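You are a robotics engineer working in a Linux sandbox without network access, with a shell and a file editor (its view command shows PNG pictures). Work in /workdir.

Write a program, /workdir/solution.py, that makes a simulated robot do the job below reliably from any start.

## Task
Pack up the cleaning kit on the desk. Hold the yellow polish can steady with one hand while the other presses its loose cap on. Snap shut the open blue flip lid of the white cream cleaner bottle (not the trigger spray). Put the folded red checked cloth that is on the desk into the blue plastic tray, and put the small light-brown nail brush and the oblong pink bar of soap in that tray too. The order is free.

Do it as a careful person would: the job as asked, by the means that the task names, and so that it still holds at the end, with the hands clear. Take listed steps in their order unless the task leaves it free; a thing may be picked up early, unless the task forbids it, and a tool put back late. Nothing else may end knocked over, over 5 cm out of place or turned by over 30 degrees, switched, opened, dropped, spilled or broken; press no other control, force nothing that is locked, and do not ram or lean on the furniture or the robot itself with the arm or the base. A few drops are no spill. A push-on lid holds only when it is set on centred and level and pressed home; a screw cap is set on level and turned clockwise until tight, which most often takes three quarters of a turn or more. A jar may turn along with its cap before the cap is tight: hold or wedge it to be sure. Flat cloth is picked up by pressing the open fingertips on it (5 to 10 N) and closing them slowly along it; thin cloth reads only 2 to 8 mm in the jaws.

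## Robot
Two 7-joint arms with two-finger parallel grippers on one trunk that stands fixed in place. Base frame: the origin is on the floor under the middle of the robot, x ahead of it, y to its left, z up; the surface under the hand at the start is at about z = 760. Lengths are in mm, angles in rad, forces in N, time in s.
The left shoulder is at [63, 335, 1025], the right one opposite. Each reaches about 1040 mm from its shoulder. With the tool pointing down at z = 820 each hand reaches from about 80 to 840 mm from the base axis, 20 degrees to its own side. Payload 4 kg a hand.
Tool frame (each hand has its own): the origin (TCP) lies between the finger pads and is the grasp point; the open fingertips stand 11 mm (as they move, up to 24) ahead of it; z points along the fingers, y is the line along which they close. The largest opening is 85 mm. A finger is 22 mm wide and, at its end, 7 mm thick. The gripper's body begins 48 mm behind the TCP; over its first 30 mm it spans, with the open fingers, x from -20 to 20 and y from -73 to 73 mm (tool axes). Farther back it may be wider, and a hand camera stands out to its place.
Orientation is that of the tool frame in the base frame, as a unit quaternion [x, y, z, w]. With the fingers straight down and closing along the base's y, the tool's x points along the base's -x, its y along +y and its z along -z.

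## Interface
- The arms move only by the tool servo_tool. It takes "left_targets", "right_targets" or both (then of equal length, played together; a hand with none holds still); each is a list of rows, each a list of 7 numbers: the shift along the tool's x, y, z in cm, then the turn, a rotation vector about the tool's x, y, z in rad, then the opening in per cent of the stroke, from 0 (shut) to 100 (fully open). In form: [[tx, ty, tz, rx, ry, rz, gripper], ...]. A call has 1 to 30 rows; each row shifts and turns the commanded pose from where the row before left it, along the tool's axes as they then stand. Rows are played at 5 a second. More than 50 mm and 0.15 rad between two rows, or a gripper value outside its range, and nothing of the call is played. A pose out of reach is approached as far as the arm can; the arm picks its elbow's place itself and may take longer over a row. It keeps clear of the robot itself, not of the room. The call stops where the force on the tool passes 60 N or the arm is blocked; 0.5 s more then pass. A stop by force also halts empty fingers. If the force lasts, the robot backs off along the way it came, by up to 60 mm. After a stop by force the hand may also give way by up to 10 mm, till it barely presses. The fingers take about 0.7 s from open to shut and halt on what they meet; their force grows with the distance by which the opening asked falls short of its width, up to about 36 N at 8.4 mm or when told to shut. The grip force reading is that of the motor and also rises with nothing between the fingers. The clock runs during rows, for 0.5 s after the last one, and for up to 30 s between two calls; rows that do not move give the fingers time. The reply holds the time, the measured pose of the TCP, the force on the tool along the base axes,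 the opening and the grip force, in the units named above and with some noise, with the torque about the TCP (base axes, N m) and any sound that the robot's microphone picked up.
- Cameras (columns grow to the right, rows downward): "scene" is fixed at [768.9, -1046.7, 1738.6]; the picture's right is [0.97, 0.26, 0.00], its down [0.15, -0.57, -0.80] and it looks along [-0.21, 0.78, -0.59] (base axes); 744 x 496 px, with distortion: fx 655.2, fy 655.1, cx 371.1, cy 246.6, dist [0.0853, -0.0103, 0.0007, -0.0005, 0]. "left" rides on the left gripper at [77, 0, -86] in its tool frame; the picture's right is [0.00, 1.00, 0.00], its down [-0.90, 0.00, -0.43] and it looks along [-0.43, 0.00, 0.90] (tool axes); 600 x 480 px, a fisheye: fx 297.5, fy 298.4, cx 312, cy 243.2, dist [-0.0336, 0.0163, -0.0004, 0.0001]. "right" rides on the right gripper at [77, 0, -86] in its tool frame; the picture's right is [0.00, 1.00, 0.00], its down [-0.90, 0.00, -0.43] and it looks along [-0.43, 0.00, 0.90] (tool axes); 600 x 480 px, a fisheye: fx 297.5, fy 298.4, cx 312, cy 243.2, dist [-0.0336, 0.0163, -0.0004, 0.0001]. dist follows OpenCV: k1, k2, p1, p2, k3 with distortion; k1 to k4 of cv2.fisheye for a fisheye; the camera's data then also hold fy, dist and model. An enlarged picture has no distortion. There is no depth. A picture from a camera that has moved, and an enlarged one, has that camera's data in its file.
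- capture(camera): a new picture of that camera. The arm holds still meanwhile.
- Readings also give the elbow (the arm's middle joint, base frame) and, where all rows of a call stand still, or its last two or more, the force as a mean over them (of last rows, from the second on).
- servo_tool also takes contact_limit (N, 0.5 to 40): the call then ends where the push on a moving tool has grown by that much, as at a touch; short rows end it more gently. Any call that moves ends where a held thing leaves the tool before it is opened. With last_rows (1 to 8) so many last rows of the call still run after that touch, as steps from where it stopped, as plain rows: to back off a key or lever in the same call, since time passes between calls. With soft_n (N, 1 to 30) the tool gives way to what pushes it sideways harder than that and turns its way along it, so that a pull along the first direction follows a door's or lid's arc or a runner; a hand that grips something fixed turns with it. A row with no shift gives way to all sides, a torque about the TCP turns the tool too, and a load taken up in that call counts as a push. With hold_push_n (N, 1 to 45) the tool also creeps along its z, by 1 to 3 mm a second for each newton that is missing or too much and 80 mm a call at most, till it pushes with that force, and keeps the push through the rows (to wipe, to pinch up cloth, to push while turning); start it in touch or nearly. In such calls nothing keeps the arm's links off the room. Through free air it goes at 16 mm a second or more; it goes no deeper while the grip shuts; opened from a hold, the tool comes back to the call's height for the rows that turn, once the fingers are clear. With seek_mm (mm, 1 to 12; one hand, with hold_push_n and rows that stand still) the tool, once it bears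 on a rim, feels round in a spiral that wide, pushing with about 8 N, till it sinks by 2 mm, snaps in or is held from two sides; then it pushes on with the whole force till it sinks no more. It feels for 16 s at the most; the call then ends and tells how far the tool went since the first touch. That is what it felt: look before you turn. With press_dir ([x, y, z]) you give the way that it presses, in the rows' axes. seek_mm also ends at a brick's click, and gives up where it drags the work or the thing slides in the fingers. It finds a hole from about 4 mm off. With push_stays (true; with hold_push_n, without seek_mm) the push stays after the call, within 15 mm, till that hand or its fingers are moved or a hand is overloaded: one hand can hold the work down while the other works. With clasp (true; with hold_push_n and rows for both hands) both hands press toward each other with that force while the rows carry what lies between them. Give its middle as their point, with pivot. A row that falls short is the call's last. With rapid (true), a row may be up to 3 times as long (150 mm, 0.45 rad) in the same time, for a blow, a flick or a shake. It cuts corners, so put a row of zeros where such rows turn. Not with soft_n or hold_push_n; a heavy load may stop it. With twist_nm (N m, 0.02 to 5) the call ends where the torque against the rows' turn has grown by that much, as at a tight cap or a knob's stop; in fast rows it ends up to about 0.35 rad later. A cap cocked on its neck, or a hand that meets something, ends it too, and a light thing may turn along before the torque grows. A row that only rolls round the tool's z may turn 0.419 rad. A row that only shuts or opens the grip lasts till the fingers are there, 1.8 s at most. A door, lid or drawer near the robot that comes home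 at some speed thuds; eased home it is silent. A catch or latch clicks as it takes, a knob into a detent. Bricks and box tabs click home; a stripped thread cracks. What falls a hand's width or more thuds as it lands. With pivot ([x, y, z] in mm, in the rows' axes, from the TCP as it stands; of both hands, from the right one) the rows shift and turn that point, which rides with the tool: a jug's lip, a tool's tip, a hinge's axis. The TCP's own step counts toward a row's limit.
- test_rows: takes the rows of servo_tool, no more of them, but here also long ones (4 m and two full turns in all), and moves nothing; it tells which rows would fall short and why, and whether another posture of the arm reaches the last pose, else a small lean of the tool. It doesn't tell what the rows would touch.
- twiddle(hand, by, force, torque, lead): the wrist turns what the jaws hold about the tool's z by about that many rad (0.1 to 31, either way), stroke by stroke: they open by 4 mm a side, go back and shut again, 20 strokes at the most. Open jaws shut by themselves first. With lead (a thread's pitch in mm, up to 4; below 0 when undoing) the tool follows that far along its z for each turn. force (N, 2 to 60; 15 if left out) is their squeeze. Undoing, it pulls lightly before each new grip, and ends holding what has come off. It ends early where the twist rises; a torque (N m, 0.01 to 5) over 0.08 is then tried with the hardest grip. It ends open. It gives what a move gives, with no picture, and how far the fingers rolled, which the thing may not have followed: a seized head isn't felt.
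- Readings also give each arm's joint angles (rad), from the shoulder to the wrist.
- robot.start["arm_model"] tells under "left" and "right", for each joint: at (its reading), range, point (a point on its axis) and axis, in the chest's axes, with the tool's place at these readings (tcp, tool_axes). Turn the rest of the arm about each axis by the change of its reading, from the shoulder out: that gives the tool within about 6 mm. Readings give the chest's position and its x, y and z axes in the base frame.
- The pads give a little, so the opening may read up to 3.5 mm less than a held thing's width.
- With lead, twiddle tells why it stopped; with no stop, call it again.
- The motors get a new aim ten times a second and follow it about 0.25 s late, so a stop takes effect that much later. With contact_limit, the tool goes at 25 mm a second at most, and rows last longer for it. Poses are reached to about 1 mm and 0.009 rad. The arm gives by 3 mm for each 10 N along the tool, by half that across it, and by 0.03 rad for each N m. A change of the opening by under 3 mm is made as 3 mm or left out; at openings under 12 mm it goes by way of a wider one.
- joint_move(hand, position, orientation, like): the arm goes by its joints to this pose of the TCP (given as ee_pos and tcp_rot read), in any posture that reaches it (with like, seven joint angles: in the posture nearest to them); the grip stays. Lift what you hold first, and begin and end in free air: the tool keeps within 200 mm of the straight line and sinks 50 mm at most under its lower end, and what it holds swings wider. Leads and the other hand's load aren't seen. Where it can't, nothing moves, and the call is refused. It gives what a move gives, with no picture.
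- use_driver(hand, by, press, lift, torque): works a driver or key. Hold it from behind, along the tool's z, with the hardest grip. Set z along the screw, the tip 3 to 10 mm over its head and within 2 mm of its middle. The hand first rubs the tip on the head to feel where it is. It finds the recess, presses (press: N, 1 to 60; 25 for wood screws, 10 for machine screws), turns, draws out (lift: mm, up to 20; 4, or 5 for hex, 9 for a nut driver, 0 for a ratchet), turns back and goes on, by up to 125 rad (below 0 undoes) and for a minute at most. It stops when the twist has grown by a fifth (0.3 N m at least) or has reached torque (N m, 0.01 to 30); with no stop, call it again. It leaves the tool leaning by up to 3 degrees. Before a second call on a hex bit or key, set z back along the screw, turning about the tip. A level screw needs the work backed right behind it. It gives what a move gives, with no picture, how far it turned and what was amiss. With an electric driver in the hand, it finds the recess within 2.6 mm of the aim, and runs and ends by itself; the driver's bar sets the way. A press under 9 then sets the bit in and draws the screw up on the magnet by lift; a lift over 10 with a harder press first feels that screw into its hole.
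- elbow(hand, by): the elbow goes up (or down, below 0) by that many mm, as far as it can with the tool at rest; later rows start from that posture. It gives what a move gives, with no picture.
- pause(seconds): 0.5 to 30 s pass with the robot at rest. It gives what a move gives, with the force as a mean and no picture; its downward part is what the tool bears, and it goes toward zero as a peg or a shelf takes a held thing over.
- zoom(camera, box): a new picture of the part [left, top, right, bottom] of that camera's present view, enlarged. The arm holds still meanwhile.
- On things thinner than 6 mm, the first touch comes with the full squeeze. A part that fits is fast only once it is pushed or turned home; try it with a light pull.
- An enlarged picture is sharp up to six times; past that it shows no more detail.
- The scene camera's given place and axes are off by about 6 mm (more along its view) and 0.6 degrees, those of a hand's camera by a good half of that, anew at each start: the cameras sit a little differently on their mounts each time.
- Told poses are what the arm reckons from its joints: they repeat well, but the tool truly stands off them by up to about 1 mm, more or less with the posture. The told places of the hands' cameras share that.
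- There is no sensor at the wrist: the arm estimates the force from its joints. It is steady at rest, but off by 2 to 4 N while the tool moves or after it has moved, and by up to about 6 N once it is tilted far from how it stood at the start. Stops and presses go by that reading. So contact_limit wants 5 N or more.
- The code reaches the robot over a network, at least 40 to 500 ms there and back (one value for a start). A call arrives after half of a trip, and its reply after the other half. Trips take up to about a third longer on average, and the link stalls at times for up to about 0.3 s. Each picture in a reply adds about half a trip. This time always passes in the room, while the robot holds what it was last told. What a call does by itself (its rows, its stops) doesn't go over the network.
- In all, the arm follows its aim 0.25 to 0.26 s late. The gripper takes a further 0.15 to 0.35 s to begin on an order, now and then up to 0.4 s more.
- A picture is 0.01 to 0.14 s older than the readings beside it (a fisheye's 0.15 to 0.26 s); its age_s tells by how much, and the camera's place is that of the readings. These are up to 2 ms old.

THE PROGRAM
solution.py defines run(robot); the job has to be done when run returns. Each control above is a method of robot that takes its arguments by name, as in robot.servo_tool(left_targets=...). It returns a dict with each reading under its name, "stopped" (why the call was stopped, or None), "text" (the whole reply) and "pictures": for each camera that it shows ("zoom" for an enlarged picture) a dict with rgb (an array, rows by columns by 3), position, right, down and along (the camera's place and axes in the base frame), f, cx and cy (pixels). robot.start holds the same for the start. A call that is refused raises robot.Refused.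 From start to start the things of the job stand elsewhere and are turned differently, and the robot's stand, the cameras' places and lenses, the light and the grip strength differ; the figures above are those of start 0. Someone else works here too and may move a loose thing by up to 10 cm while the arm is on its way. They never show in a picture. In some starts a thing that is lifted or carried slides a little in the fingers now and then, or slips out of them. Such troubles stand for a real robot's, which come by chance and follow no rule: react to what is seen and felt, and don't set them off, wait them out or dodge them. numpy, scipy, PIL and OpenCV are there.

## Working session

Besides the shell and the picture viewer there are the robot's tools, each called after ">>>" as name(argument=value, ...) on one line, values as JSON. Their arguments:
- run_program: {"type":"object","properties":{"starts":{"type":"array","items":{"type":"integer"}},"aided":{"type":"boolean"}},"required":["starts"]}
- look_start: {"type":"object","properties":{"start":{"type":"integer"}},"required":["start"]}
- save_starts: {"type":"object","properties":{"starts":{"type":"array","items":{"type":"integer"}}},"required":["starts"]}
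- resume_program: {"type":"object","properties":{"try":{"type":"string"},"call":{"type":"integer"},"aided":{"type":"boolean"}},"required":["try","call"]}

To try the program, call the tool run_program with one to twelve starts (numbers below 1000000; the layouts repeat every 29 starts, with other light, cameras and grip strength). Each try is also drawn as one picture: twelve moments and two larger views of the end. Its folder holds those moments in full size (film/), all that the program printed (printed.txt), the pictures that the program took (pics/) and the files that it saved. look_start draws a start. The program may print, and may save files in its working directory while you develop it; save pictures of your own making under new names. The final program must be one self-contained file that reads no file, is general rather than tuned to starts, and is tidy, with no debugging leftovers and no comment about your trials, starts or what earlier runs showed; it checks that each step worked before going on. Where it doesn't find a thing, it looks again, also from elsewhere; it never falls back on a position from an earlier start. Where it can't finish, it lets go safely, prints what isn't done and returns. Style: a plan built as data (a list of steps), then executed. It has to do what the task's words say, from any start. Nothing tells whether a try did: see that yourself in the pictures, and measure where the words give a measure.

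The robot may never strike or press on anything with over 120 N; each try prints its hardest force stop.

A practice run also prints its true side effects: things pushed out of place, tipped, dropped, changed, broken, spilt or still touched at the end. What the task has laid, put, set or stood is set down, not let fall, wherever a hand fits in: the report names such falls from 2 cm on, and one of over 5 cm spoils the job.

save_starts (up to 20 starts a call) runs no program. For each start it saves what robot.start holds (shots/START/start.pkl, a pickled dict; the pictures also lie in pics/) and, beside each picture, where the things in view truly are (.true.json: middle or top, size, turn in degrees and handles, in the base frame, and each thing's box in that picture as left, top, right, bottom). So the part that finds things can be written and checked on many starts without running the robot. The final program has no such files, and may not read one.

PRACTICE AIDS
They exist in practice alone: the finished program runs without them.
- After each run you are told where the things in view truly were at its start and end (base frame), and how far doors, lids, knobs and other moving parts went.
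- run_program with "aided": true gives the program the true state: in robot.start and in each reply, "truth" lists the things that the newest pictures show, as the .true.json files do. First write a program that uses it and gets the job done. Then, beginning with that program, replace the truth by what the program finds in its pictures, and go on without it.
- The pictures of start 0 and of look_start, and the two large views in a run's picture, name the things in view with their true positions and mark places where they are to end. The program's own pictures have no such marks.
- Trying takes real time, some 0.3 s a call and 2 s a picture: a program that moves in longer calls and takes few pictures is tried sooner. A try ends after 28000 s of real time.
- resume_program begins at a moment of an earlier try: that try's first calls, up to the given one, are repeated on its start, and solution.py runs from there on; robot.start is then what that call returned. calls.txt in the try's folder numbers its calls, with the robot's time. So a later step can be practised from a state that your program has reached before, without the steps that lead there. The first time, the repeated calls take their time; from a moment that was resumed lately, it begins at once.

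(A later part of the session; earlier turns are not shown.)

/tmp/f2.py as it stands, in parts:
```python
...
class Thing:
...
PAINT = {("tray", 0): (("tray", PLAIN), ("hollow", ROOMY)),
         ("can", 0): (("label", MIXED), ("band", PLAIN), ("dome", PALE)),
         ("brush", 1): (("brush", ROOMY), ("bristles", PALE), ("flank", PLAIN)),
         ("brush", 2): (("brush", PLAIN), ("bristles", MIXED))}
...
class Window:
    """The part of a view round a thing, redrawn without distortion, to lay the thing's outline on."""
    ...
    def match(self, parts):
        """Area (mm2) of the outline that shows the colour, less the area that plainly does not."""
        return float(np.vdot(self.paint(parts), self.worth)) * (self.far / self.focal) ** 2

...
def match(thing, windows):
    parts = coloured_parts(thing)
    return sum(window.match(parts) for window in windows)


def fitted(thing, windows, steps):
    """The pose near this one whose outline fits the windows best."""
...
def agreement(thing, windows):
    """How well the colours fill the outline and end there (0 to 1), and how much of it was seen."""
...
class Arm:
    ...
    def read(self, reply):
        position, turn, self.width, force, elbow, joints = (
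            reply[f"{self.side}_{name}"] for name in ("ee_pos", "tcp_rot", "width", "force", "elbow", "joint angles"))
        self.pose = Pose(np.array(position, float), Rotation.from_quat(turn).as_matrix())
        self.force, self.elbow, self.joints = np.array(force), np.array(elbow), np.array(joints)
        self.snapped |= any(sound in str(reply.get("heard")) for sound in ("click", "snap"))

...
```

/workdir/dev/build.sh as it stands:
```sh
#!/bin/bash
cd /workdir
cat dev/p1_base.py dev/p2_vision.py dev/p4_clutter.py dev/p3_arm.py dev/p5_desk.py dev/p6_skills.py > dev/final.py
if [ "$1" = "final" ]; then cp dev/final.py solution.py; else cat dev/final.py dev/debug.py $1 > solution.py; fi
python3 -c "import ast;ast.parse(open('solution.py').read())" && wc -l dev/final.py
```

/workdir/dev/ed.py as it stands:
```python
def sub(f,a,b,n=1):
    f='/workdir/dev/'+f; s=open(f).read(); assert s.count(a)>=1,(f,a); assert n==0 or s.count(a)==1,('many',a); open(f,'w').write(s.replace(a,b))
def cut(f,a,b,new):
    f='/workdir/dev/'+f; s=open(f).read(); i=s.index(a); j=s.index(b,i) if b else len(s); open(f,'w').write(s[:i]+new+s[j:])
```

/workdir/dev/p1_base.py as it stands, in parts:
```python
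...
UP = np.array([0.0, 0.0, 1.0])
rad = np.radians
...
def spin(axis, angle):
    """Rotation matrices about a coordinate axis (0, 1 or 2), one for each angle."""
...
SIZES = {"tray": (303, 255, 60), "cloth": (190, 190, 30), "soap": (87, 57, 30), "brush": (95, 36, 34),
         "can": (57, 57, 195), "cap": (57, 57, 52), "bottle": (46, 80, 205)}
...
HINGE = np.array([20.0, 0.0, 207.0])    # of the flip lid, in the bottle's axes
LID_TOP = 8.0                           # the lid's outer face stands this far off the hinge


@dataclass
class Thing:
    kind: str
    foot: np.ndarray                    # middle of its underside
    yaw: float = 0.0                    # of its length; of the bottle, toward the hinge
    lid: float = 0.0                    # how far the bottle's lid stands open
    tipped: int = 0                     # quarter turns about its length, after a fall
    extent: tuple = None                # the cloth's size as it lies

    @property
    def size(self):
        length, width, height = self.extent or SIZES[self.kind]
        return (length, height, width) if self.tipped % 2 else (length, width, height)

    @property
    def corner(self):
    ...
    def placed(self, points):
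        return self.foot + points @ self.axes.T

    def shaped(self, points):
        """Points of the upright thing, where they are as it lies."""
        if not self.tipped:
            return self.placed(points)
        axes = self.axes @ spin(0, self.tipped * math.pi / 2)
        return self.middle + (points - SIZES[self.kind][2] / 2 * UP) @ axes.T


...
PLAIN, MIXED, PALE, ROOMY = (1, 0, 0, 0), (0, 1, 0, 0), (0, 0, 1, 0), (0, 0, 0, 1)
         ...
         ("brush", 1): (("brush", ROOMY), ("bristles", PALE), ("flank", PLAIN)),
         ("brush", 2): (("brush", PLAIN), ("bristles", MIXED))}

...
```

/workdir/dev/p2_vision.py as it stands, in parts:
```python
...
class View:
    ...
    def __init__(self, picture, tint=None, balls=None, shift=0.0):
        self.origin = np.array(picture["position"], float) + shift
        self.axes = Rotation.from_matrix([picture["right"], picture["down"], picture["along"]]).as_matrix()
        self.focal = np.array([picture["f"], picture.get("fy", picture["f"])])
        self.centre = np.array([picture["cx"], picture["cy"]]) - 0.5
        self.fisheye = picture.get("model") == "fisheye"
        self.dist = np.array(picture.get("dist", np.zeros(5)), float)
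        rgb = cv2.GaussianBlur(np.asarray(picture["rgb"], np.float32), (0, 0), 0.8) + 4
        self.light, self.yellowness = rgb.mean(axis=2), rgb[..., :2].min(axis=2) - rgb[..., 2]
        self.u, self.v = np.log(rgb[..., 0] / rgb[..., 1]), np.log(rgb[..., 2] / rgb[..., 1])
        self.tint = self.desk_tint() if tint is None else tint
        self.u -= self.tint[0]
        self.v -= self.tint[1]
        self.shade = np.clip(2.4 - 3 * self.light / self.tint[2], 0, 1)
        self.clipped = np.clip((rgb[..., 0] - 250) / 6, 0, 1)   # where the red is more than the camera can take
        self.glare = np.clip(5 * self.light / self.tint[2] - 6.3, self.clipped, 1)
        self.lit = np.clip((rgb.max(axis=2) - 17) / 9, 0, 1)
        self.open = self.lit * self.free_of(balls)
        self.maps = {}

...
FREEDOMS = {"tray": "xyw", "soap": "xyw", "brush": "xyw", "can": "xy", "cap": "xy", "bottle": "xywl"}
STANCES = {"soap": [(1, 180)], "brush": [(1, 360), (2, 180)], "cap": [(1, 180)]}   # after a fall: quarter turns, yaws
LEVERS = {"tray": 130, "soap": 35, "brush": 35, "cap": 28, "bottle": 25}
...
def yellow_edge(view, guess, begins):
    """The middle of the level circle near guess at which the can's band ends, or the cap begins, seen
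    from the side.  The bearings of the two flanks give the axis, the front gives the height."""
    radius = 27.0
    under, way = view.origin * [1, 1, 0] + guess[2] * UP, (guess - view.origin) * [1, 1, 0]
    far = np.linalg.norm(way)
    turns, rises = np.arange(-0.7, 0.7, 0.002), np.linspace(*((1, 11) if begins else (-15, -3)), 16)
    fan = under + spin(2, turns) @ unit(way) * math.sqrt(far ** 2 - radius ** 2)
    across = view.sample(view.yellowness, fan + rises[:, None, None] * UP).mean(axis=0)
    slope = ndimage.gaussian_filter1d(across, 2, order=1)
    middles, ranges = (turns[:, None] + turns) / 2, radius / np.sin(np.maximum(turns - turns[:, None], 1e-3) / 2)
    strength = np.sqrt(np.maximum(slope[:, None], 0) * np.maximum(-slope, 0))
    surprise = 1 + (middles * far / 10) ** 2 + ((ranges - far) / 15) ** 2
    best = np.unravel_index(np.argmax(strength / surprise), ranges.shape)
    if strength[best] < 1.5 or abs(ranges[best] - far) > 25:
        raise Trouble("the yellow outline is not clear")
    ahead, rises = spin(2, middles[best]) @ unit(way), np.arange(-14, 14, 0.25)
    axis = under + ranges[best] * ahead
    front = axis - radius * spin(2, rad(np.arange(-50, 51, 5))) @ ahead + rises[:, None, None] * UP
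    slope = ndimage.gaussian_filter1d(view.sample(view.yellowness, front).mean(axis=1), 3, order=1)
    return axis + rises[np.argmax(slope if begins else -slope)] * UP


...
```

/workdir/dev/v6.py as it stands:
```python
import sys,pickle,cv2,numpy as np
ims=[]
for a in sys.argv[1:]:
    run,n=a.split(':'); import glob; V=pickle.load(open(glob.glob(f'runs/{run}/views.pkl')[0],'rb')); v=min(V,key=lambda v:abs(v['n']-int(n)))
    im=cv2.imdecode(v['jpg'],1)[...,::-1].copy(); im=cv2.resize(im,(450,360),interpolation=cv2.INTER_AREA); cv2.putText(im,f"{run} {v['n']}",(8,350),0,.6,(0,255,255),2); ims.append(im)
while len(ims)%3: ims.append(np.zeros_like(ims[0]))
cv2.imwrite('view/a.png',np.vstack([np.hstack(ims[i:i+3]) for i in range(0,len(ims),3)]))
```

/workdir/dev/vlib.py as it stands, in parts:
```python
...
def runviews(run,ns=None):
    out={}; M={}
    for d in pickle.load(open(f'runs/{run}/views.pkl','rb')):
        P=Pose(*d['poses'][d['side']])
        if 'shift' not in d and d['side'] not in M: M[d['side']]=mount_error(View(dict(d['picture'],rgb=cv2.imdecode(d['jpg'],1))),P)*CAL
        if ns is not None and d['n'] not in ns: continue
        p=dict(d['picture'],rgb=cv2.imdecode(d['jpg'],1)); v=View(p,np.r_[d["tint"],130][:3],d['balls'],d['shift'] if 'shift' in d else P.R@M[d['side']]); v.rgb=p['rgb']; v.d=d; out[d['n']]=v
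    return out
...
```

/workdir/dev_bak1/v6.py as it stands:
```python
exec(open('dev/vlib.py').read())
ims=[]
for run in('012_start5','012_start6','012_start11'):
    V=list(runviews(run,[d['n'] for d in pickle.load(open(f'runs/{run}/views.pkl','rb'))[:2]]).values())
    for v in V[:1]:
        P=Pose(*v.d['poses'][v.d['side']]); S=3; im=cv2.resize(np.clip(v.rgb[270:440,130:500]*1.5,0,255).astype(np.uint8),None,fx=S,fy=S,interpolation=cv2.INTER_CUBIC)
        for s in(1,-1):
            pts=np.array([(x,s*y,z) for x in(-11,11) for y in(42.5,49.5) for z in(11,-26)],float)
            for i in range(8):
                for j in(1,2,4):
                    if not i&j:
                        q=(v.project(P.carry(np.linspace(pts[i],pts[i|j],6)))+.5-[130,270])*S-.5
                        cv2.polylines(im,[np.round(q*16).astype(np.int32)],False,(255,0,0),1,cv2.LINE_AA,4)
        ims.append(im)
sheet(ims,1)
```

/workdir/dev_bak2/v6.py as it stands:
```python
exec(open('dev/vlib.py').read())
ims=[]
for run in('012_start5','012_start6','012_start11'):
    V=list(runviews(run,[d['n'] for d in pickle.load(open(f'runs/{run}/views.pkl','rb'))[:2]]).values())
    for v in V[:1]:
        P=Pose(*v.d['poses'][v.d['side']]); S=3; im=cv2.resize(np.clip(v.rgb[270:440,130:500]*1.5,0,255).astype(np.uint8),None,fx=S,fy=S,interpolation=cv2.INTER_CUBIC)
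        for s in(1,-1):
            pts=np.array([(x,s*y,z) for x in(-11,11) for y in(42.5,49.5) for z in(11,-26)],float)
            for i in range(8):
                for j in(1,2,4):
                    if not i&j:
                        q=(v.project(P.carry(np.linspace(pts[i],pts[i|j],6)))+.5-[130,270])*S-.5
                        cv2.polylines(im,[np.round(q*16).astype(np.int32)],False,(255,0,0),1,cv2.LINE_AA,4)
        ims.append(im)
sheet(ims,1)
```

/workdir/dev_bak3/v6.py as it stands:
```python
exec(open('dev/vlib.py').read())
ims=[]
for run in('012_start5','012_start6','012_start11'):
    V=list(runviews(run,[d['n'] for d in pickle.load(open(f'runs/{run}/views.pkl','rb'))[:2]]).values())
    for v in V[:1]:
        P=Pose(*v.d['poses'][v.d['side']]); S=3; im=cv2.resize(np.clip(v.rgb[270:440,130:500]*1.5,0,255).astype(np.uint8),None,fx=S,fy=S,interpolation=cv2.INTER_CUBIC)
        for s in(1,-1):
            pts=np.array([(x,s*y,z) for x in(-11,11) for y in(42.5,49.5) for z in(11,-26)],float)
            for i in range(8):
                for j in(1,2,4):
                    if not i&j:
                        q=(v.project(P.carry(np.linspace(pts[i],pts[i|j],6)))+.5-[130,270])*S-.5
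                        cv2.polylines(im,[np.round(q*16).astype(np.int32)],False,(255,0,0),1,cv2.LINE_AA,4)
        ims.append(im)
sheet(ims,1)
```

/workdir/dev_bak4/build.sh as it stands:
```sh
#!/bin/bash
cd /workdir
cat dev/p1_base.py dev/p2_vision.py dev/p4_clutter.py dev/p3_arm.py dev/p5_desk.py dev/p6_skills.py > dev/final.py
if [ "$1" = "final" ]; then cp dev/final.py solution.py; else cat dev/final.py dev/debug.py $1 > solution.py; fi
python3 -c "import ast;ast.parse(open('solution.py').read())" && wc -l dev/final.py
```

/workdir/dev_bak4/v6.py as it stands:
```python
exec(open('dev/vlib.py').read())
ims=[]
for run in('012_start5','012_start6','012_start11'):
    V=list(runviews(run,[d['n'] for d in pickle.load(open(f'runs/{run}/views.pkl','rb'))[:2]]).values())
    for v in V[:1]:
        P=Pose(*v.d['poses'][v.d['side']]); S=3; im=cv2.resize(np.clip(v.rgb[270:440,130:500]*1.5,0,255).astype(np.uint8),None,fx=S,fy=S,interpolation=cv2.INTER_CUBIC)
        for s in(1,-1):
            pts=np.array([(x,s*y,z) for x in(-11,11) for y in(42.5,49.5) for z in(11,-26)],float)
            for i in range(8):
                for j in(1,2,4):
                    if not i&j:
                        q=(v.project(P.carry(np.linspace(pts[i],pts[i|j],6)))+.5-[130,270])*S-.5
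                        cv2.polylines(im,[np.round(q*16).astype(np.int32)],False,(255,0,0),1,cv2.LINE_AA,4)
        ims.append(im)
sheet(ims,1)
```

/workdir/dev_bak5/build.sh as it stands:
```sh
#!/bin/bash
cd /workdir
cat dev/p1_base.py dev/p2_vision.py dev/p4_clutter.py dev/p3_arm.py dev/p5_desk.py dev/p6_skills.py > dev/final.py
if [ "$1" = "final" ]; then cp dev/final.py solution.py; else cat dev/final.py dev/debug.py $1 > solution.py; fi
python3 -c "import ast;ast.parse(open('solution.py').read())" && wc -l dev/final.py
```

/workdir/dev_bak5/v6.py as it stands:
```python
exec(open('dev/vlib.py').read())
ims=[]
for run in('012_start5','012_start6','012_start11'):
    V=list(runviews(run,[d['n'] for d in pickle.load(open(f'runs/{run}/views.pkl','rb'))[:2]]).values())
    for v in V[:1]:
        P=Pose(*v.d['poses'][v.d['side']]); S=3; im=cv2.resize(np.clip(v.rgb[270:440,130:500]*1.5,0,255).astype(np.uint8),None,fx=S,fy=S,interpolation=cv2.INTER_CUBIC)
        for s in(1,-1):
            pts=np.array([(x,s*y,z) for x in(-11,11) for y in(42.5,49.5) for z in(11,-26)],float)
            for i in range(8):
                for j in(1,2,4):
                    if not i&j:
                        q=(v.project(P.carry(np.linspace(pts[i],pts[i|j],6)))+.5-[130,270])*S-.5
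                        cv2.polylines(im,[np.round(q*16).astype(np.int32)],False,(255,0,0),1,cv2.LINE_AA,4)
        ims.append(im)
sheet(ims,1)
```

```bash
cd /workdir; python3 - <<'E'
exec(open('/workdir/dev/ed.py').read())
sub('p2_vision.py','''        self.light, self.yellowness = rgb.mean(axis=2), rgb[..., :2].min(axis=2) - rgb[..., 2]
''','''        self.light = rgb.mean(axis=2)
''')
sub('p2_vision.py','''        self.v -= self.tint[1]
''','''        self.v -= self.tint[1]
        self.yellowness = np.sqrt(np.maximum(rgb[..., :2].min(axis=2) - rgb[..., 2] / math.exp(self.tint[1]), 0) + 2)
''')
sub('p2_vision.py','strength[best] < 1.5','strength[best] < 0.13')
sub('p2_vision.py','''STANCES = {"soap": [(1, 180)], "brush": [(1, 360), (2, 180)], "cap": [(1, 180)]}   # after a fall: quarter turns, yaws''',
'''STANCES = {"soap": [(1, 180)], "brush": [(1, 360), (2, 180), (3, 360)], "cap": [(1, 180)]}   # after a fall: tip, yaws''')
sub('p1_base.py','''    tipped: int = 0                     # quarter turns about its length, after a fall
''','''    tipped: int = 0                     # which of the TIPS it has come to rest in
''')
sub('p1_base.py','''        length, width, height = self.extent or SIZES[self.kind]
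        return (length, height, width) if self.tipped % 2 else (length, width, height)
''','''        return np.abs(TIPS[self.tipped]) @ (self.extent or SIZES[self.kind])
''')
sub('p1_base.py','''        if not self.tipped:
            return self.placed(points)
        axes = self.axes @ spin(0, self.tipped * math.pi / 2)
        return self.middle + (points - SIZES[self.kind][2] / 2 * UP) @ axes.T
''','''        if not self.tipped:
            return self.placed(points)
        return self.middle + (points - SIZES[self.kind][2] / 2 * UP) @ (self.axes @ TIPS[self.tipped]).T
''')
sub('p1_base.py','''off the hinge

''','''off the hinge
TIPS = (np.eye(3), spin(0, rad(90)), spin(0, rad(180)), spin(1, rad(76)))   # upright, on its side, back or end

''')
sub('p1_base.py','''("brush", 2): (("brush", PLAIN), ("bristles", MIXED))}''','''("brush", 2): (("brush", PLAIN), ("bristles", MIXED)),
         ("brush", 3): (("bristles", ROOMY), ("brush", PLAIN))}''')
E
dev/build.sh; cat dev/vt15.py; grep -n "\.size" dev/p*.py | grep -v "^dev/pt" | cut -c1-150
```

```text
1762 dev/final.py
# replay sightings from the logged prior; summary + outliers.  usage: kinds runs
exec(open('dev/vlib.py').read())
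import re
from multiprocessing import Pool
kinds=sys.argv[1].split(',')
def one(run):
    L=open(f'runs/{run}/log.txt').read(); ns=[d['n'] for d in pickle.load(open(f'runs/{run}/views.pkl','rb'))]; out=[]; seen=set()
    for m in re.finditer(r'see#(\d+) (\w+) (\d+) (.*)',L):
        n,k,c=int(m[1]),m[2],int(m[3])
        if k not in kinds or (c>=4 and (k,c) in seen and not os.environ.get('ALL')): continue
        seen.add((k,c)); i=ns.index(n); vs=list(runviews(run,ns[i-c+1:i+1]).values()); d=vs[-1].d; tr=d['truth'].get(NAMES[k])
        if not tr or tr['centre'][2]>900: continue
        th={a:Thing(a,f,y,l,*r,extent=e) for a,(f,y,l,e,*r) in d['things'].items()}
        if not th: th={a:Thing(a,f,y,l,*r,extent=e) for a,(f,y,l,e,*r) in runviews(run,[ns[i+1]])[ns[i+1]].d['things'].items() if KINDS.index(a)<KINDS.index(k)}
        o=[t for a,t in th.items() if a!=k]; near=th.get(k)
        if near is not None and c==1 and np.linalg.norm(near.foot[:2]-tr['centre'][:2])<30: near=replace(near,foot=np.array([*tr['centre'][:2],760.])+[2,-2,0])
        t=find(k,vs,o,near,c>1 and (tr.get('tilt',0)>20 or near is None and n>10))
        out.append((k,f'{run[:3]}_{run[9:]}#{n}',c,tr.get('tilt',0)>20,*((np.linalg.norm(t.foot[:2]-tr['centre'][:2]),agreement(t,[Window(v,t,o,20) for v in vs])[0]) if t else (99,0))))
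    return out
R=sum(Pool(2).map(one,sys.argv[2:],1),[])
for k in kinds:
  for fallen in (0,1):
    r=[x for x in R if x[0]==k and x[3]==fallen]
    if r: e=np.array([x[4:] for x in r]); print(k,'fallen' if fallen else 'upright',len(r),'err med %.1f p90 %.1f'%tuple(np.percentile(e[:,0],[50,90])),'q med %.2f p10 %.2f'%tuple(np.percentile(e[:,1],[50,10])),' '.join(f'{x[1]}({x[2]}):{x[4]:.0f}/{x[5]:.2f}' for x in sorted(r,key=lambda x:-x[4]) [:14] if x[4]>6 or x[5]<AGREEMENT[k]-.05))
dev/p1_base.py:159:        return self.foot + self.size[2] / 2 * UP
dev/p1_base.py:244:    length, width, height = thing.size
dev/p2_vision.py:162:    length, width, height = tray.size
dev/p4_clutter.py:13:                length, width, height = thing.size
dev/p5_desk.py:100:        top = thing.foot + thing.size[2] * UP
dev/p6_skills.py:185:    tops = tip_on(thing.placed(stacked(0, aside, thing.size[2])), facing(heading, pitch))
dev/p6_skills.py:283:    edges = Pose(feet, spin(2, yaw)).carry(ring(*thing.size[:2], thing.corner, 10)[::2])
dev/p6_skills.py:326:    on = plan_distance(spots, np.divide(cloth.size[:2], 2), 40) < -22
dev/p6_skills.py:373:    width, height = thing.size[1], thing.size[2] - (15 if thing.kind == "soap" else 11)
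```

```bash
cd /workdir; python3 - <<'E'
s=open('dev/vt15.py').read()
s=s.replace("        out.append((k,","        if t and (t.tipped==3 or 60<tr.get('tilt',0)<75): print(run,n,c,'tipped',t.tipped,'tilt',tr.get('tilt'),np.round(t.foot[:2]-tr['centre'][:2]),round(np.degrees(t.yaw)),tr['yaw'],'q%.2f'%agreement(t,[Window(v,t,o,20) for v in vs])[0])\n        out.append((k,")
open('dev/vt16.py','w').write(s)
E
ALL=1 timeout 550 python3 dev/vt16.py brush 028_start51 | cut -c1-400
```

```text
028_start51 97 3 tipped 3 tilt 71 [-0. -0.] 104 71.0 q0.64
028_start51 108 4 tipped 3 tilt 71 [2. 5.] 368 71.0 q0.61
028_start51 116 8 tipped 3 tilt 71 [-0.  7.] 371 71.0 q0.62
028_start51 116 4 tipped 3 tilt 71 [-1. 10.] 13 71.0 q0.63
028_start51 128 4 tipped 3 tilt 71 [2. 5.] 369 71.0 q0.60
028_start51 136 8 tipped 3 tilt 71 [0. 7.] 370 71.0 q0.62
028_start51 136 4 tipped 3 tilt 71 [-2.  9.] 11 71.0 q0.64
028_start51 147 4 tipped 3 tilt 71 [2. 5.] 370 71.0 q0.62
028_start51 156 8 tipped 3 tilt 71 [0. 7.] 371 71.0 q0.63
028_start51 156 4 tipped 3 tilt 71 [-0.  9.] 16 71.0 q0.65
028_start51 199 4 tipped 3 tilt 71 [2. 5.] 369 71.0 q0.61
028_start51 207 8 tipped 3 tilt 71 [0. 7.] 371 71.0 q0.64
028_start51 207 4 tipped 3 tilt 71 [-0. 10.] 12 71.0 q0.66
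028_start51 219 4 tipped 3 tilt 71 [2. 5.] 367 71.0 q0.61
028_start51 227 8 tipped 3 tilt 71 [0. 7.] 371 71.0 q0.62
028_start51 227 4 tipped 3 tilt 71 [-1. 10.] 14 71.0 q0.63
028_start51 238 4 tipped 3 tilt 71 [1. 5.] 369 71.0 q0.61
028_start51 247 8 tipped 3 tilt 71 [0. 6.] 373 71.0 q0.63
028_start51 247 4 tipped 3 tilt 71 [-1.  9.] 18 71.0 q0.65
028_start51 258 4 tipped 3 tilt 71 [1. 5.] 371 71.0 q0.62
028_start51 266 8 tipped 3 tilt 71 [-0.  7.] 11 71.0 q0.62
028_start51 266 4 tipped 3 tilt 71 [-4. 11.] 13 71.0 q0.64
brush upright 3 err med 2.1 p90 2.4 q med 0.90 p10 0.83 
brush fallen 22 err med 6.6 p90 10.0 q med 0.62 p10 0.61 028_51#266(4):11/0.64 028_51#116(4):10/0.63 028_51#227(4):10/0.63 028_51#207(4):10/0.66 028_51#136(4):9/0.64 028_51#247(4):9/0.65 028_51#156(4):9/0.65 028_51#116(8):7/0.62 028_51#266(8):7/0.62 028_51#136(8):7/0.62 028_51#156(8):7/0.63 028_51#227(8):7/0.62 028_51#207(8):7/0.64
```

```bash
cd /workdir; cat > dev/vt17.py <<'E'
exec(open('dev/vlib.py').read())
run='028_start51'
for ns in ([93,95,97],):
    vs=list(runviews(run,ns).values()); d=vs[-1].d
    o=[Thing(a,f,y,l,*r,extent=e) for a,(f,y,l,e,*r) in d['things'].items() if a!='brush']
    for lean in (71,80,90,109):
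        TIPS=TIPS[:3]+(spin(1,rad(lean)),)
        for name,p in dict(a=(("bristles", ROOMY), ("brush", PLAIN)),b=(("brush", PLAIN),),c=(("brush", PLAIN),("bristles", ROOMY)),d=(("brush", PLAIN), ("bristles", MIXED))).items():
            PAINT['brush',3]=p; out=[]
            for yaw in (71,251):
                t=Thing('brush',np.array([526.,-141,760]),rad(yaw),tipped=3); W=[Window(v,t,o,20) for v in vs]; f=fitted(t,W,(4,2))
                out.append(f"{yaw}: q{agreement(t,W)[0]:.2f} m{match(t,W):.0f} fit q{agreement(f,W)[0]:.2f} m{match(f,W):.0f} {np.round(f.foot[:2]-t.foot[:2])} {np.degrees(f.yaw):.0f}")
            print(lean,name,' | '.join(out))
E
python3 dev/vt17.py
```

```text
71 a 71: q0.65 m2311 fit q0.65 m2381 [ 0. -2.] 61 | 251: q0.48 m718 fit q0.58 m2266 [ 6. -2.] 333
71 b 71: q0.64 m2199 fit q0.65 m2303 [0. 0.] 87 | 251: q0.47 m408 fit q0.51 m762 [-2. -4.] 228
71 c 71: q0.52 m3139 fit q0.59 m3430 [ 0. -2.] 58 | 251: q0.49 m2468 fit q0.49 m2680 [ 0. -2.] 235
71 d 71: q0.52 m1411 fit q0.61 m1788 [-2. -4.] 58 | 251: q0.49 m778 fit q0.50 m923 [4. 2.] 235
80 a 71: q0.66 m2565 fit q0.68 m2817 [ 0. -2.] 107 | 251: q0.56 m1755 fit q0.58 m1866 [0. 0.] 225
80 b 71: q0.64 m2273 fit q0.66 m2425 [-2. -2.] 71 | 251: q0.55 m1466 fit q0.58 m1700 [0. 0.] 225
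80 c 71: q0.53 m3284 fit q0.69 m3740 [-4. -4.] 42 | 251: q0.53 m2988 fit q0.57 m3198 [2. 0.] 218
80 d 71: q0.53 m1506 fit q0.69 m2112 [-4. -4.] 45 | 251: q0.53 m1238 fit q0.64 m1700 [6. 0.] 179
90 a 71: q0.58 m2258 fit q0.65 m3041 [ 2. -2.] 123 | 251: q0.63 m2556 fit q0.64 m2909 [-4.  0.] 300
90 b 71: q0.52 m1288 fit q0.60 m2150 [-4. -8.] 64 | 251: q0.59 m2096 fit q0.61 m2441 [-2.  4.] 280
90 c 71: q0.48 m3149 fit q0.73 m3911 [-6. -4.] 35 | 251: q0.54 m3306 fit q0.60 m3562 [2. 4.] 241
90 d 71: q0.48 m1321 fit q0.74 m2343 [-6. -6.] 38 | 251: q0.54 m1502 fit q0.60 m1770 [0. 2.] 248
109 a 71: q0.41 m309 fit q0.59 m2192 [14. -4.] 159 | 251: q0.60 m2189 fit q0.67 m2654 [ 0. 12.] 267
109 b 71: q0.36 m-776 fit q0.50 m727 [-10. -14.] 51 | 251: q0.55 m1639 fit q0.67 m2720 [ 2. 12.] 258
109 c 71: q0.22 m1800 fit q0.71 m3236 [-14. -14.] 42 | 251: q0.20 m2650 fit q0.69 m3807 [ 2. 14.] 261
109 d 71: q0.22 m-218 fit q0.72 m1647 [-14. -16.] 42 | 251: q0.20 m174 fit q0.72 m1992 [ 0. 16.] 267
```

```bash
cd /workdir; timeout 570 python3 dev/vt16.py brush 018_start30 018_start38 018_start39 018_start41 018_start43 019_start38 019_start42 019_start44 019_start45 019_start40 024_start71 022_start59 | cut -c1-500
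```

```text
brush upright 58 err med 1.0 p90 2.3 q med 0.87 p10 0.80 
brush fallen 26 err med 2.1 p90 4.8 q med 0.86 p10 0.76 019_42#183(8):99/0.00
```

```bash
cd /workdir; dev/build.sh
```

```text
1762 dev/final.py
```

>>> run_program(starts=[53,78,79,80,81,82,83,84,85,86], aided=true)

```text
start 53: the program ran to its end; ended at 358 s after 147 calls; force stops 0; side effects: none; picture: runs/029_start53/film.png
truly, at the start (base frame, mm): furniture polish can middle [908.0, 36.0, 857.0], turned -80.0 degrees; cream cleaner flip lid middle [670.0, -280.0, 987.0], turned to 80.0 degrees (shut 0.0, open 150.0); checked cloth middle [568.0, 227.0, 765.0], its own corners [[665.0, 131.0, 761.0], [653.0, 131.0, 768.0], [668.0, 173.0, 766.0], [664.0, 148.0, 764.0]], 25% lying open; blue plastic tray middle [610.0, -85.0, 790.0], turned -2.0 degrees; nail brush middle [857.0, 318.0, 777.0], turned -34.0 degrees; bar of soap middle [826.0, 219.0, 775.0], turned -1.0 degrees; cream cleaner middle [670.0, -300.0, 863.0], turned 0.0 degrees
truly, at the end (base frame, mm): furniture polish can middle [909.0, 36.0, 857.0], turned -81.0 degrees; cream cleaner flip lid middle [670.0, -300.0, 970.0], turned to -0.0 degrees (shut 0.0, open 150.0); checked cloth middle [615.0, -29.0, 781.0], its own corners [[716.0, -34.0, 773.0], [664.0, -71.0, 765.0], [708.0, -61.0, 783.0], [702.0, -79.0, 770.0]], 15% lying open; blue plastic tray middle [610.0, -85.0, 790.0], turned -2.0 degrees; nail brush middle [657.0, -114.0, 781.0], turned -2.0 degrees; bar of soap middle [588.0, -161.0, 779.0], turned -62.0 degrees; cream cleaner middle [670.0, -300.0, 863.0], turned 0.0 degrees
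truly, parts that move: cream cleaner flip lid turns from 0 (shut) to 150 (open) degrees: 80 at the start, -0 to 80 on the way, -0 at the end; spray bottle trigger turns from 0 (shut) to 20 (open) degrees: -0 at the start, -0 to -0 on the way, -0 at the end
#61 the soap is not quite where it was
All done.

start 78: the program ran to its end; ended at 397 s after 186 calls; force stops 0; side effects: none; picture: runs/029_start78/film.png
truly, at the start (base frame, mm): furniture polish can middle [689.0, -108.0, 857.0], turned 90.0 degrees; cream cleaner flip lid middle [620.0, -280.0, 987.0], turned to 80.0 degrees (shut 0.0, open 150.0); checked cloth middle [518.0, 227.0, 765.0], its own corners [[615.0, 131.0, 761.0], [603.0, 131.0, 768.0], [618.0, 173.0, 766.0], [614.0, 148.0, 764.0]], 25% lying open; blue plastic tray middle [419.0, -110.0, 790.0], turned -180.0 degrees; nail brush middle [820.0, 330.0, 777.0], turned -77.0 degrees; bar of soap middle [705.0, 284.0, 775.0], turned -157.0 degrees; cream cleaner middle [620.0, -300.0, 863.0], turned 0.0 degrees
truly, at the end (base frame, mm): furniture polish can middle [690.0, -108.0, 857.0], turned 91.0 degrees; cream cleaner flip lid middle [620.0, -300.0, 970.0], turned to -0.0 degrees (shut 0.0, open 150.0); checked cloth middle [414.0, -60.0, 779.0], its own corners [[519.0, -38.0, 771.0], [469.0, -96.0, 768.0], [480.0, -128.0, 781.0], [468.0, -138.0, 769.0]], 18% lying open; blue plastic tray middle [419.0, -110.0, 790.0], turned -180.0 degrees; nail brush middle [356.0, -189.0, 781.0], turned -119.0 degrees; bar of soap middle [436.0, -188.0, 779.0], turned 90.0 degrees; cream cleaner middle [620.0, -300.0, 863.0], turned 0.0 degrees; lid middle [690.0, -108.0, 950.0], turned 0.0 degrees
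truly, parts that move: cream cleaner flip lid turns from 0 (shut) to 150 (open) degrees: 80 at the start, -0 to 80 on the way, -0 at the end; spray bottle trigger turns from 0 (shut) to 20 (open) degrees: -0 at the start, -0 to -0 on the way, -0 at the end
#63 the left hand was stopped: r3 the held thing left the tool
#90 the left hand was stopped: r17 the held thing left the tool
All done.

start 79: the program ran to its end; ended at 306 s after 138 calls; force stops 0; side effects: none; picture: runs/029_start79/film.png
truly, at the start (base frame, mm): furniture polish can middle [938.0, 210.0, 857.0], turned -104.0 degrees; cream cleaner flip lid middle [670.0, -280.0, 987.0], turned to 80.0 degrees (shut 0.0, open 150.0); checked cloth middle [568.0, 227.0, 765.0], its own corners [[665.0, 131.0, 761.0], [653.0, 131.0, 768.0], [668.0, 173.0, 766.0], [664.0, 148.0, 764.0]], 25% lying open; blue plastic tray middle [571.0, -60.0, 790.0], turned 80.0 degrees; nail brush middle [891.0, 111.0, 777.0], turned 112.0 degrees; bar of soap middle [831.0, 337.0, 775.0], turned -42.0 degrees
truly, at the end (base frame, mm): furniture polish can middle [939.0, 210.0, 857.0], turned -104.0 degrees; cream cleaner flip lid middle [670.0, -300.0, 970.0], turned to -0.0 degrees (shut 0.0, open 150.0); checked cloth middle [519.0, -46.0, 780.0], its own corners [[470.0, -100.0, 766.0], [474.0, -67.0, 765.0], [436.0, -80.0, 786.0], [438.0, -80.0, 767.0]], 18% lying open; blue plastic tray middle [571.0, -60.0, 790.0], turned 80.0 degrees; nail brush middle [636.0, -122.0, 781.0], turned 110.0 degrees; bar of soap middle [658.0, -29.0, 779.0], turned -70.0 degrees; cream cleaner middle [670.0, -300.0, 863.0], turned 0.0 degrees
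truly, parts that move: cream cleaner flip lid turns from 0 (shut) to 150 (open) degrees: 80 at the start, -0 to 80 on the way, -0 at the end; spray bottle trigger turns from 0 (shut) to 20 (open) degrees: -0 at the start, -0 to -0 on the way, -0 at the end
All done.

start 80: the program ran to its end; ended at 976 s after 439 calls; force stops 0; side effects: desk tray was pushed out of place; picture: runs/029_start80/film.png
truly, at the start (base frame, mm): furniture polish can middle [804.0, 39.0, 857.0], turned 119.0 degrees; cream cleaner flip lid middle [620.0, -280.0, 987.0], turned to 80.0 degrees (shut 0.0, open 150.0); checked cloth middle [518.0, 227.0, 765.0], its own corners [[615.0, 131.0, 761.0], [603.0, 131.0, 768.0], [618.0, 173.0, 766.0], [614.0, 148.0, 764.0]], 25% lying open; blue plastic tray middle [473.0, -94.0, 790.0], turned 86.0 degrees; nail brush middle [823.0, 189.0, 777.0], turned 157.0 degrees; bar of soap middle [693.0, 291.0, 775.0], turned 57.0 degrees; cream cleaner middle [620.0, -300.0, 863.0], turned 0.0 degrees
truly, at the end (base frame, mm): furniture polish can middle [803.0, 36.0, 857.0], turned 117.0 degrees; cream cleaner flip lid middle [620.0, -300.0, 970.0], turned to -0.0 degrees (shut 0.0, open 150.0); checked cloth middle [313.0, -99.0, 778.0], its own corners [[273.0, -161.0, 765.0], [278.0, -156.0, 766.0], [231.0, -160.0, 771.0], [233.0, -159.0, 768.0]], 19% lying open; blue plastic tray middle [367.0, -115.0, 790.0], turned 82.0 degrees; nail brush middle [322.0, -177.0, 804.0], turned 92.0 degrees; bar of soap middle [456.0, -75.0, 779.0], turned -53.0 degrees; cream cleaner middle [620.0, -300.0, 863.0], turned 0.0 degrees
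truly, parts that move: cream cleaner flip lid turns from 0 (shut) to 150 (open) degrees: 80 at the start, -0 to 80 on the way, -0 at the end; spray bottle trigger turns from 0 (shut) to 20 (open) degrees: -0 at the start, -0 to -0 on the way, -0 at the end; middle desk drawer slides from 0 (shut) to 380 (open) mm: 0 at the start, 0 to 0 on the way, 0 at the end
#63 the left hand was stopped: r9 the held thing left the tool
#111 the left hand was stopped: r1 the held thing left the tool
#172 the right hand was stopped: r1 the held thing left the tool
#200 the cap had to be drawn out first
#228 the right hand was stopped: r13 the held thing left the tool
#259 the right hand was stopped: r14 the held thing left the tool
#336 the right hand was stopped: r7 the held thing left the tool
All done.

start 81: the program ran to its end; ended at 289 s after 131 calls; force stops 0; side effects: none; picture: runs/029_start81/film.png
truly, at the start (base frame, mm): furniture polish can middle [866.0, 14.0, 857.0], turned -108.0 degrees; cream cleaner flip lid middle [620.0, -280.0, 987.0], turned to 80.0 degrees (shut 0.0, open 150.0); checked cloth middle [518.0, 227.0, 765.0], its own corners [[615.0, 131.0, 761.0], [603.0, 131.0, 768.0], [618.0, 173.0, 766.0], [614.0, 148.0, 764.0]], 25% lying open; blue plastic tray middle [568.0, -73.0, 790.0], turned 4.0 degrees; nail brush middle [644.0, 343.0, 777.0], turned 96.0 degrees; bar of soap middle [804.0, 358.0, 775.0], turned 137.0 degrees; cream cleaner middle [620.0, -300.0, 863.0], turned 0.0 degrees
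truly, at the end (base frame, mm): furniture polish can middle [866.0, 14.0, 857.0], turned -108.0 degrees; cream cleaner flip lid middle [620.0, -300.0, 970.0], turned to 0.0 degrees (shut 0.0, open 150.0); checked cloth middle [564.0, -20.0, 781.0], its own corners [[637.0, -37.0, 765.0], [633.0, -36.0, 766.0], [641.0, -73.0, 767.0], [636.0, -85.0, 767.0]], 17% lying open; blue plastic tray middle [568.0, -73.0, 790.0], turned 4.0 degrees; nail brush middle [523.0, -116.0, 782.0], turned 169.0 degrees; bar of soap middle [621.0, -134.0, 779.0], turned 154.0 degrees; cream cleaner middle [620.0, -300.0, 863.0], turned 0.0 degrees
truly, parts that move: cream cleaner flip lid turns from 0 (shut) to 150 (open) degrees: 80 at the start, 0 to 80 on the way, 0 at the end; spray bottle trigger turns from 0 (shut) to 20 (open) degrees: -0 at the start, -0 to -0 on the way, -0 at the end
All done.

start 82: the program ran to its end; ended at 298 s after 134 calls; force stops 0; side effects: none; picture: runs/029_start82/film.png
truly, at the start (base frame, mm): furniture polish can middle [908.0, 36.0, 857.0], turned -80.0 degrees; cream cleaner flip lid middle [670.0, -280.0, 987.0], turned to 80.0 degrees (shut 0.0, open 150.0); checked cloth middle [568.0, 227.0, 765.0], its own corners [[665.0, 131.0, 761.0], [653.0, 131.0, 768.0], [668.0, 173.0, 766.0], [664.0, 148.0, 764.0]], 25% lying open; blue plastic tray middle [610.0, -85.0, 790.0], turned -2.0 degrees; nail brush middle [857.0, 318.0, 777.0], turned -34.0 degrees; bar of soap middle [826.0, 219.0, 775.0], turned -1.0 degrees; cream cleaner middle [670.0, -300.0, 863.0], turned 0.0 degrees
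truly, at the end (base frame, mm): furniture polish can middle [908.0, 36.0, 857.0], turned -80.0 degrees; cream cleaner flip lid middle [670.0, -300.0, 970.0], turned to -0.0 degrees (shut 0.0, open 150.0); checked cloth middle [615.0, -34.0, 779.0], its own corners [[689.0, -72.0, 765.0], [673.0, -76.0, 767.0], [678.0, -101.0, 771.0], [678.0, -105.0, 767.0]], 17% lying open; blue plastic tray middle [610.0, -85.0, 790.0], turned -2.0 degrees; nail brush middle [556.0, -158.0, 781.0], turned -32.0 degrees; bar of soap middle [654.0, -159.0, 779.0], turned -47.0 degrees; cream cleaner middle [670.0, -300.0, 863.0], turned 0.0 degrees
truly, parts that move: cream cleaner flip lid turns from 0 (shut) to 150 (open) degrees: 80 at the start, -0 to 80 on the way, -0 at the end; spray bottle trigger turns from 0 (shut) to 20 (open) degrees: -0 at the start, -0 to -0 on the way, -0 at the end
All done.

start 83: the program ran to its end; ended at 334 s after 166 calls; force stops 0; side effects: none; picture: runs/029_start83/film.png
truly, at the start (base frame, mm): furniture polish can middle [768.0, 21.0, 857.0], turned 26.0 degrees; cream cleaner flip lid middle [570.0, -280.0, 987.0], turned to 80.0 degrees (shut 0.0, open 150.0); checked cloth middle [468.0, 227.0, 765.0], its own corners [[565.0, 131.0, 761.0], [553.0, 131.0, 768.0], [568.0, 173.0, 766.0], [564.0, 148.0, 764.0]], 25% lying open; blue plastic tray middle [491.0, -64.0, 790.0], turned 97.0 degrees; nail brush middle [794.0, 175.0, 777.0], turned -166.0 degrees; bar of soap middle [611.0, 282.0, 775.0], turned -99.0 degrees; cream cleaner middle [570.0, -300.0, 863.0], turned 0.0 degrees
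truly, at the end (base frame, mm): furniture polish can middle [768.0, 20.0, 857.0], turned 25.0 degrees; cream cleaner flip lid middle [570.0, -300.0, 970.0], turned to -0.0 degrees (shut 0.0, open 150.0); checked cloth middle [430.0, -64.0, 783.0], its own corners [[459.0, -169.0, 773.0], [416.0, -98.0, 765.0], [369.0, -125.0, 774.0], [369.0, -96.0, 765.0]], 15% lying open; blue plastic tray middle [491.0, -64.0, 790.0], turned 97.0 degrees; nail brush middle [563.0, -96.0, 781.0], turned -144.0 degrees; bar of soap middle [565.0, -31.0, 779.0], turned -176.0 degrees; cream cleaner middle [570.0, -300.0, 863.0], turned 0.0 degrees; spray bottle trigger middle [894.0, 294.0, 985.0], turned to -0.0 degrees (shut 0.0, open 20.0); tumbler middle [770.0, -630.0, 806.0], turned 0.0 degrees
truly, parts that move: cream cleaner flip lid turns from 0 (shut) to 150 (open) degrees: 80 at the start, -0 to 80 on the way, -0 at the end; spray bottle trigger turns from 0 (shut) to 20 (open) degrees: -0 at the start, -0 to -0 on the way, -0 at the end
#81 the brush is not quite where it was
#90 the left hand was stopped: r3 the held thing left the tool
All done.

start 84: the program ran to its end; ended at 362 s after 153 calls; force stops 0; side effects: none; picture: runs/029_start84/film.png
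truly, at the start (base frame, mm): furniture polish can middle [929.0, -95.0, 857.0], turned 93.0 degrees; cream cleaner flip lid middle [670.0, -230.0, 987.0], turned to 80.0 degrees (shut 0.0, open 150.0); checked cloth middle [568.0, 277.0, 765.0], its own corners [[665.0, 181.0, 761.0], [653.0, 181.0, 768.0], [668.0, 223.0, 766.0], [664.0, 198.0, 764.0]], 25% lying open; blue plastic tray middle [600.0, -55.0, 790.0], turned 89.0 degrees; nail brush middle [781.0, 121.0, 777.0], turned -179.0 degrees; bar of soap middle [797.0, 281.0, 775.0], turned -25.0 degrees; cream cleaner middle [670.0, -250.0, 863.0], turned 0.0 degrees
truly, at the end (base frame, mm): furniture polish can middle [929.0, -96.0, 857.0], turned 92.0 degrees; cream cleaner flip lid middle [670.0, -250.0, 970.0], turned to -0.0 degrees (shut 0.0, open 150.0); checked cloth middle [543.0, -53.0, 779.0], its own corners [[540.0, -158.0, 773.0], [503.0, -97.0, 765.0], [469.0, -114.0, 782.0], [472.0, -109.0, 767.0]], 18% lying open; blue plastic tray middle [600.0, -55.0, 790.0], turned 89.0 degrees; nail brush middle [675.0, -108.0, 781.0], turned 119.0 degrees; bar of soap middle [678.0, -15.0, 779.0], turned -46.0 degrees; cream cleaner middle [670.0, -250.0, 863.0], turned 0.0 degrees
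truly, parts that move: cream cleaner flip lid turns from 0 (shut) to 150 (open) degrees: 80 at the start, 0 to 80 on the way, -0 at the end; spray bottle trigger turns from 0 (shut) to 20 (open) degrees: -0 at the start, -0 to -0 on the way, -0 at the end
All done.

start 85: the program ran to its end; ended at 323 s after 136 calls; force stops 0; side effects: none; picture: runs/029_start85/film.png
truly, at the start (base frame, mm): furniture polish can middle [777.0, 196.0, 857.0], turned -108.0 degrees; cream cleaner flip lid middle [670.0, -230.0, 987.0], turned to 80.0 degrees (shut 0.0, open 150.0); checked cloth middle [568.0, 277.0, 765.0], its own corners [[665.0, 181.0, 761.0], [653.0, 181.0, 768.0], [668.0, 223.0, 766.0], [664.0, 198.0, 764.0]], 25% lying open; blue plastic tray middle [541.0, -19.0, 790.0], turned -166.0 degrees; nail brush middle [886.0, 254.0, 777.0], turned -47.0 degrees; bar of soap middle [741.0, 377.0, 775.0], turned 22.0 degrees
truly, at the end (base frame, mm): furniture polish can middle [777.0, 196.0, 857.0], turned -108.0 degrees; cream cleaner flip lid middle [670.0, -250.0, 970.0], turned to -0.0 degrees (shut 0.0, open 150.0); checked cloth middle [526.0, 37.0, 782.0], its own corners [[605.0, 68.0, 765.0], [599.0, 79.0, 770.0], [605.0, -2.0, 765.0], [585.0, -23.0, 765.0]], 16% lying open; blue plastic tray middle [541.0, -19.0, 790.0], turned -166.0 degrees; nail brush middle [498.0, -109.0, 781.0], turned -106.0 degrees; bar of soap middle [587.0, -77.0, 779.0], turned -31.0 degrees; cream cleaner middle [670.0, -250.0, 863.0], turned 0.0 degrees; lid middle [777.0, 196.0, 950.0], turned 15.0 degrees
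truly, parts that move: cream cleaner flip lid turns from 0 (shut) to 150 (open) degrees: 80 at the start, -0 to 80 on the way, -0 at the end; spray bottle trigger turns from 0 (shut) to 20 (open) degrees: -0 at the start, -0 to -0 on the way, -0 at the end
All done.

start 86: the program ran to its end; ended at 328 s after 140 calls; force stops 0; side effects: none; picture: runs/029_start86/film.png
truly, at the start (base frame, mm): furniture polish can middle [936.0, 182.0, 857.0], turned 154.0 degrees; cream cleaner flip lid middle [670.0, -280.0, 987.0], turned to 80.0 degrees (shut 0.0, open 150.0); checked cloth middle [568.0, 227.0, 765.0], its own corners [[665.0, 131.0, 761.0], [653.0, 131.0, 768.0], [668.0, 173.0, 766.0], [664.0, 148.0, 764.0]], 25% lying open; blue plastic tray middle [552.0, -13.0, 790.0], turned 86.0 degrees; nail brush middle [849.0, 28.0, 777.0], turned 36.0 degrees; bar of soap middle [907.0, 302.0, 775.0], turned -50.0 degrees; cream cleaner middle [670.0, -300.0, 863.0], turned 0.0 degrees
truly, at the end (base frame, mm): furniture polish can middle [936.0, 182.0, 857.0], turned 155.0 degrees; cream cleaner flip lid middle [670.0, -300.0, 970.0], turned to -0.0 degrees (shut 0.0, open 150.0); checked cloth middle [493.0, -6.0, 781.0], its own corners [[511.0, -115.0, 772.0], [480.0, -54.0, 765.0], [426.0, -70.0, 767.0], [429.0, -74.0, 765.0]], 15% lying open; blue plastic tray middle [552.0, -13.0, 790.0], turned 86.0 degrees; nail brush middle [565.0, -70.0, 781.0], turned -94.0 degrees; bar of soap middle [631.0, 25.0, 779.0], turned 25.0 degrees; cream cleaner middle [670.0, -300.0, 863.0], turned 0.0 degrees
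truly, parts that move: cream cleaner flip lid turns from 0 (shut) to 150 (open) degrees: 80 at the start, -0 to 80 on the way, -0 at the end; spray bottle trigger turns from 0 (shut) to 20 (open) degrees: -0 at the start, -0 to -0 on the way, -0 at the end; middle desk drawer slides from 0 (shut) to 380 (open) mm: 0 at the start, 0 to 0 on the way, 0 at the end; left desk drawer slides from 0 (shut) to 380 (open) mm: 0 at the start, 0 to 0 on the way, 0 at the end
#81 the brush is not quite where it was
All done.
```

```bash
cd /workdir; grep -E "JUMP.*(tray|brush)|NEAR.*tray|TROUBLE" runs/029_start80/log.txt | cut -c1-120 | head -40
```

```text
TROUBLE the left hand was stopped: r9 the held thing left the tool
   NEAR#94 l tray 7 ball19
   NEAR#95 l tray 7 ball19
TROUBLE the left hand was stopped: r1 the held thing left the tool
   JUMP#139-140 blue plastic tray [473,-94,790] [367,-115,790] 86.0 82.0 0
TROUBLE the right hand was stopped: r1 the held thing left the tool
TROUBLE the cap had to be drawn out first
TROUBLE the right hand was stopped: r13 the held thing left the tool
TROUBLE the right hand was stopped: r14 the held thing left the tool
TROUBLE the right hand was stopped: r7 the held thing left the tool
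```

```bash
cd /workdir; sed -n '/^#104 /,/^#111 /p' runs/029_start80/log.txt | cut -c1-150; echo ...; sed -n '/^#128 /,/^#150 /p' runs/029_start80/log.txt | cut -c1-160; python3 dev/v6.py 029_start80:134 029_start80:136 029_start80:142
```

```text
#104 t224 l 8 [789.6,203.9,868.6] [-24,24] F[-0,-0,-0] w72.5 J[-0.2,1.1,0.1,0.8,0.3]   
   see#105 brush 1 [823,191] 157  q0.90 err[-0,2] -0d z777 tilt0
#106 t227 l 10 14 [806.5,197.6,822.8] [-23,24] F[-1,-0,-1] w72.5 J[-0.2,1,0.1,0.7,0.3]   
   see#107 brush 1 [822,189] 159  q0.90 err[-1,0] 2d z777 tilt0
#108 t230 l 8 14 [821,189.6,787.4] [-21,24] F[-2,2,-1] w72.5 J[-0.1,1,0.1,0.7,0.2]   
#109 t231 l 2 [820.7,189.8,787.4] [-21,24] F[-1,2,-1] w35.7 J[-0.1,1,0.1,0.7,0.2]   
#110 t233 l 3 [821,189.3,832.4] [-21,24] F[-0,2,-3] w29.6 J[-0.2,0.9,0,0.7,0.2]   [brush [-9,-2,55] t3]
#111 t234 l 21 [820.8,189.4,834.5] [-21,25] F[-0,2,-2] w0.0 J[-0.2,1,0,0.7,0.2] STOP r1 the held thing left the tool  [brush [-18,-2,55] t0]
...
```

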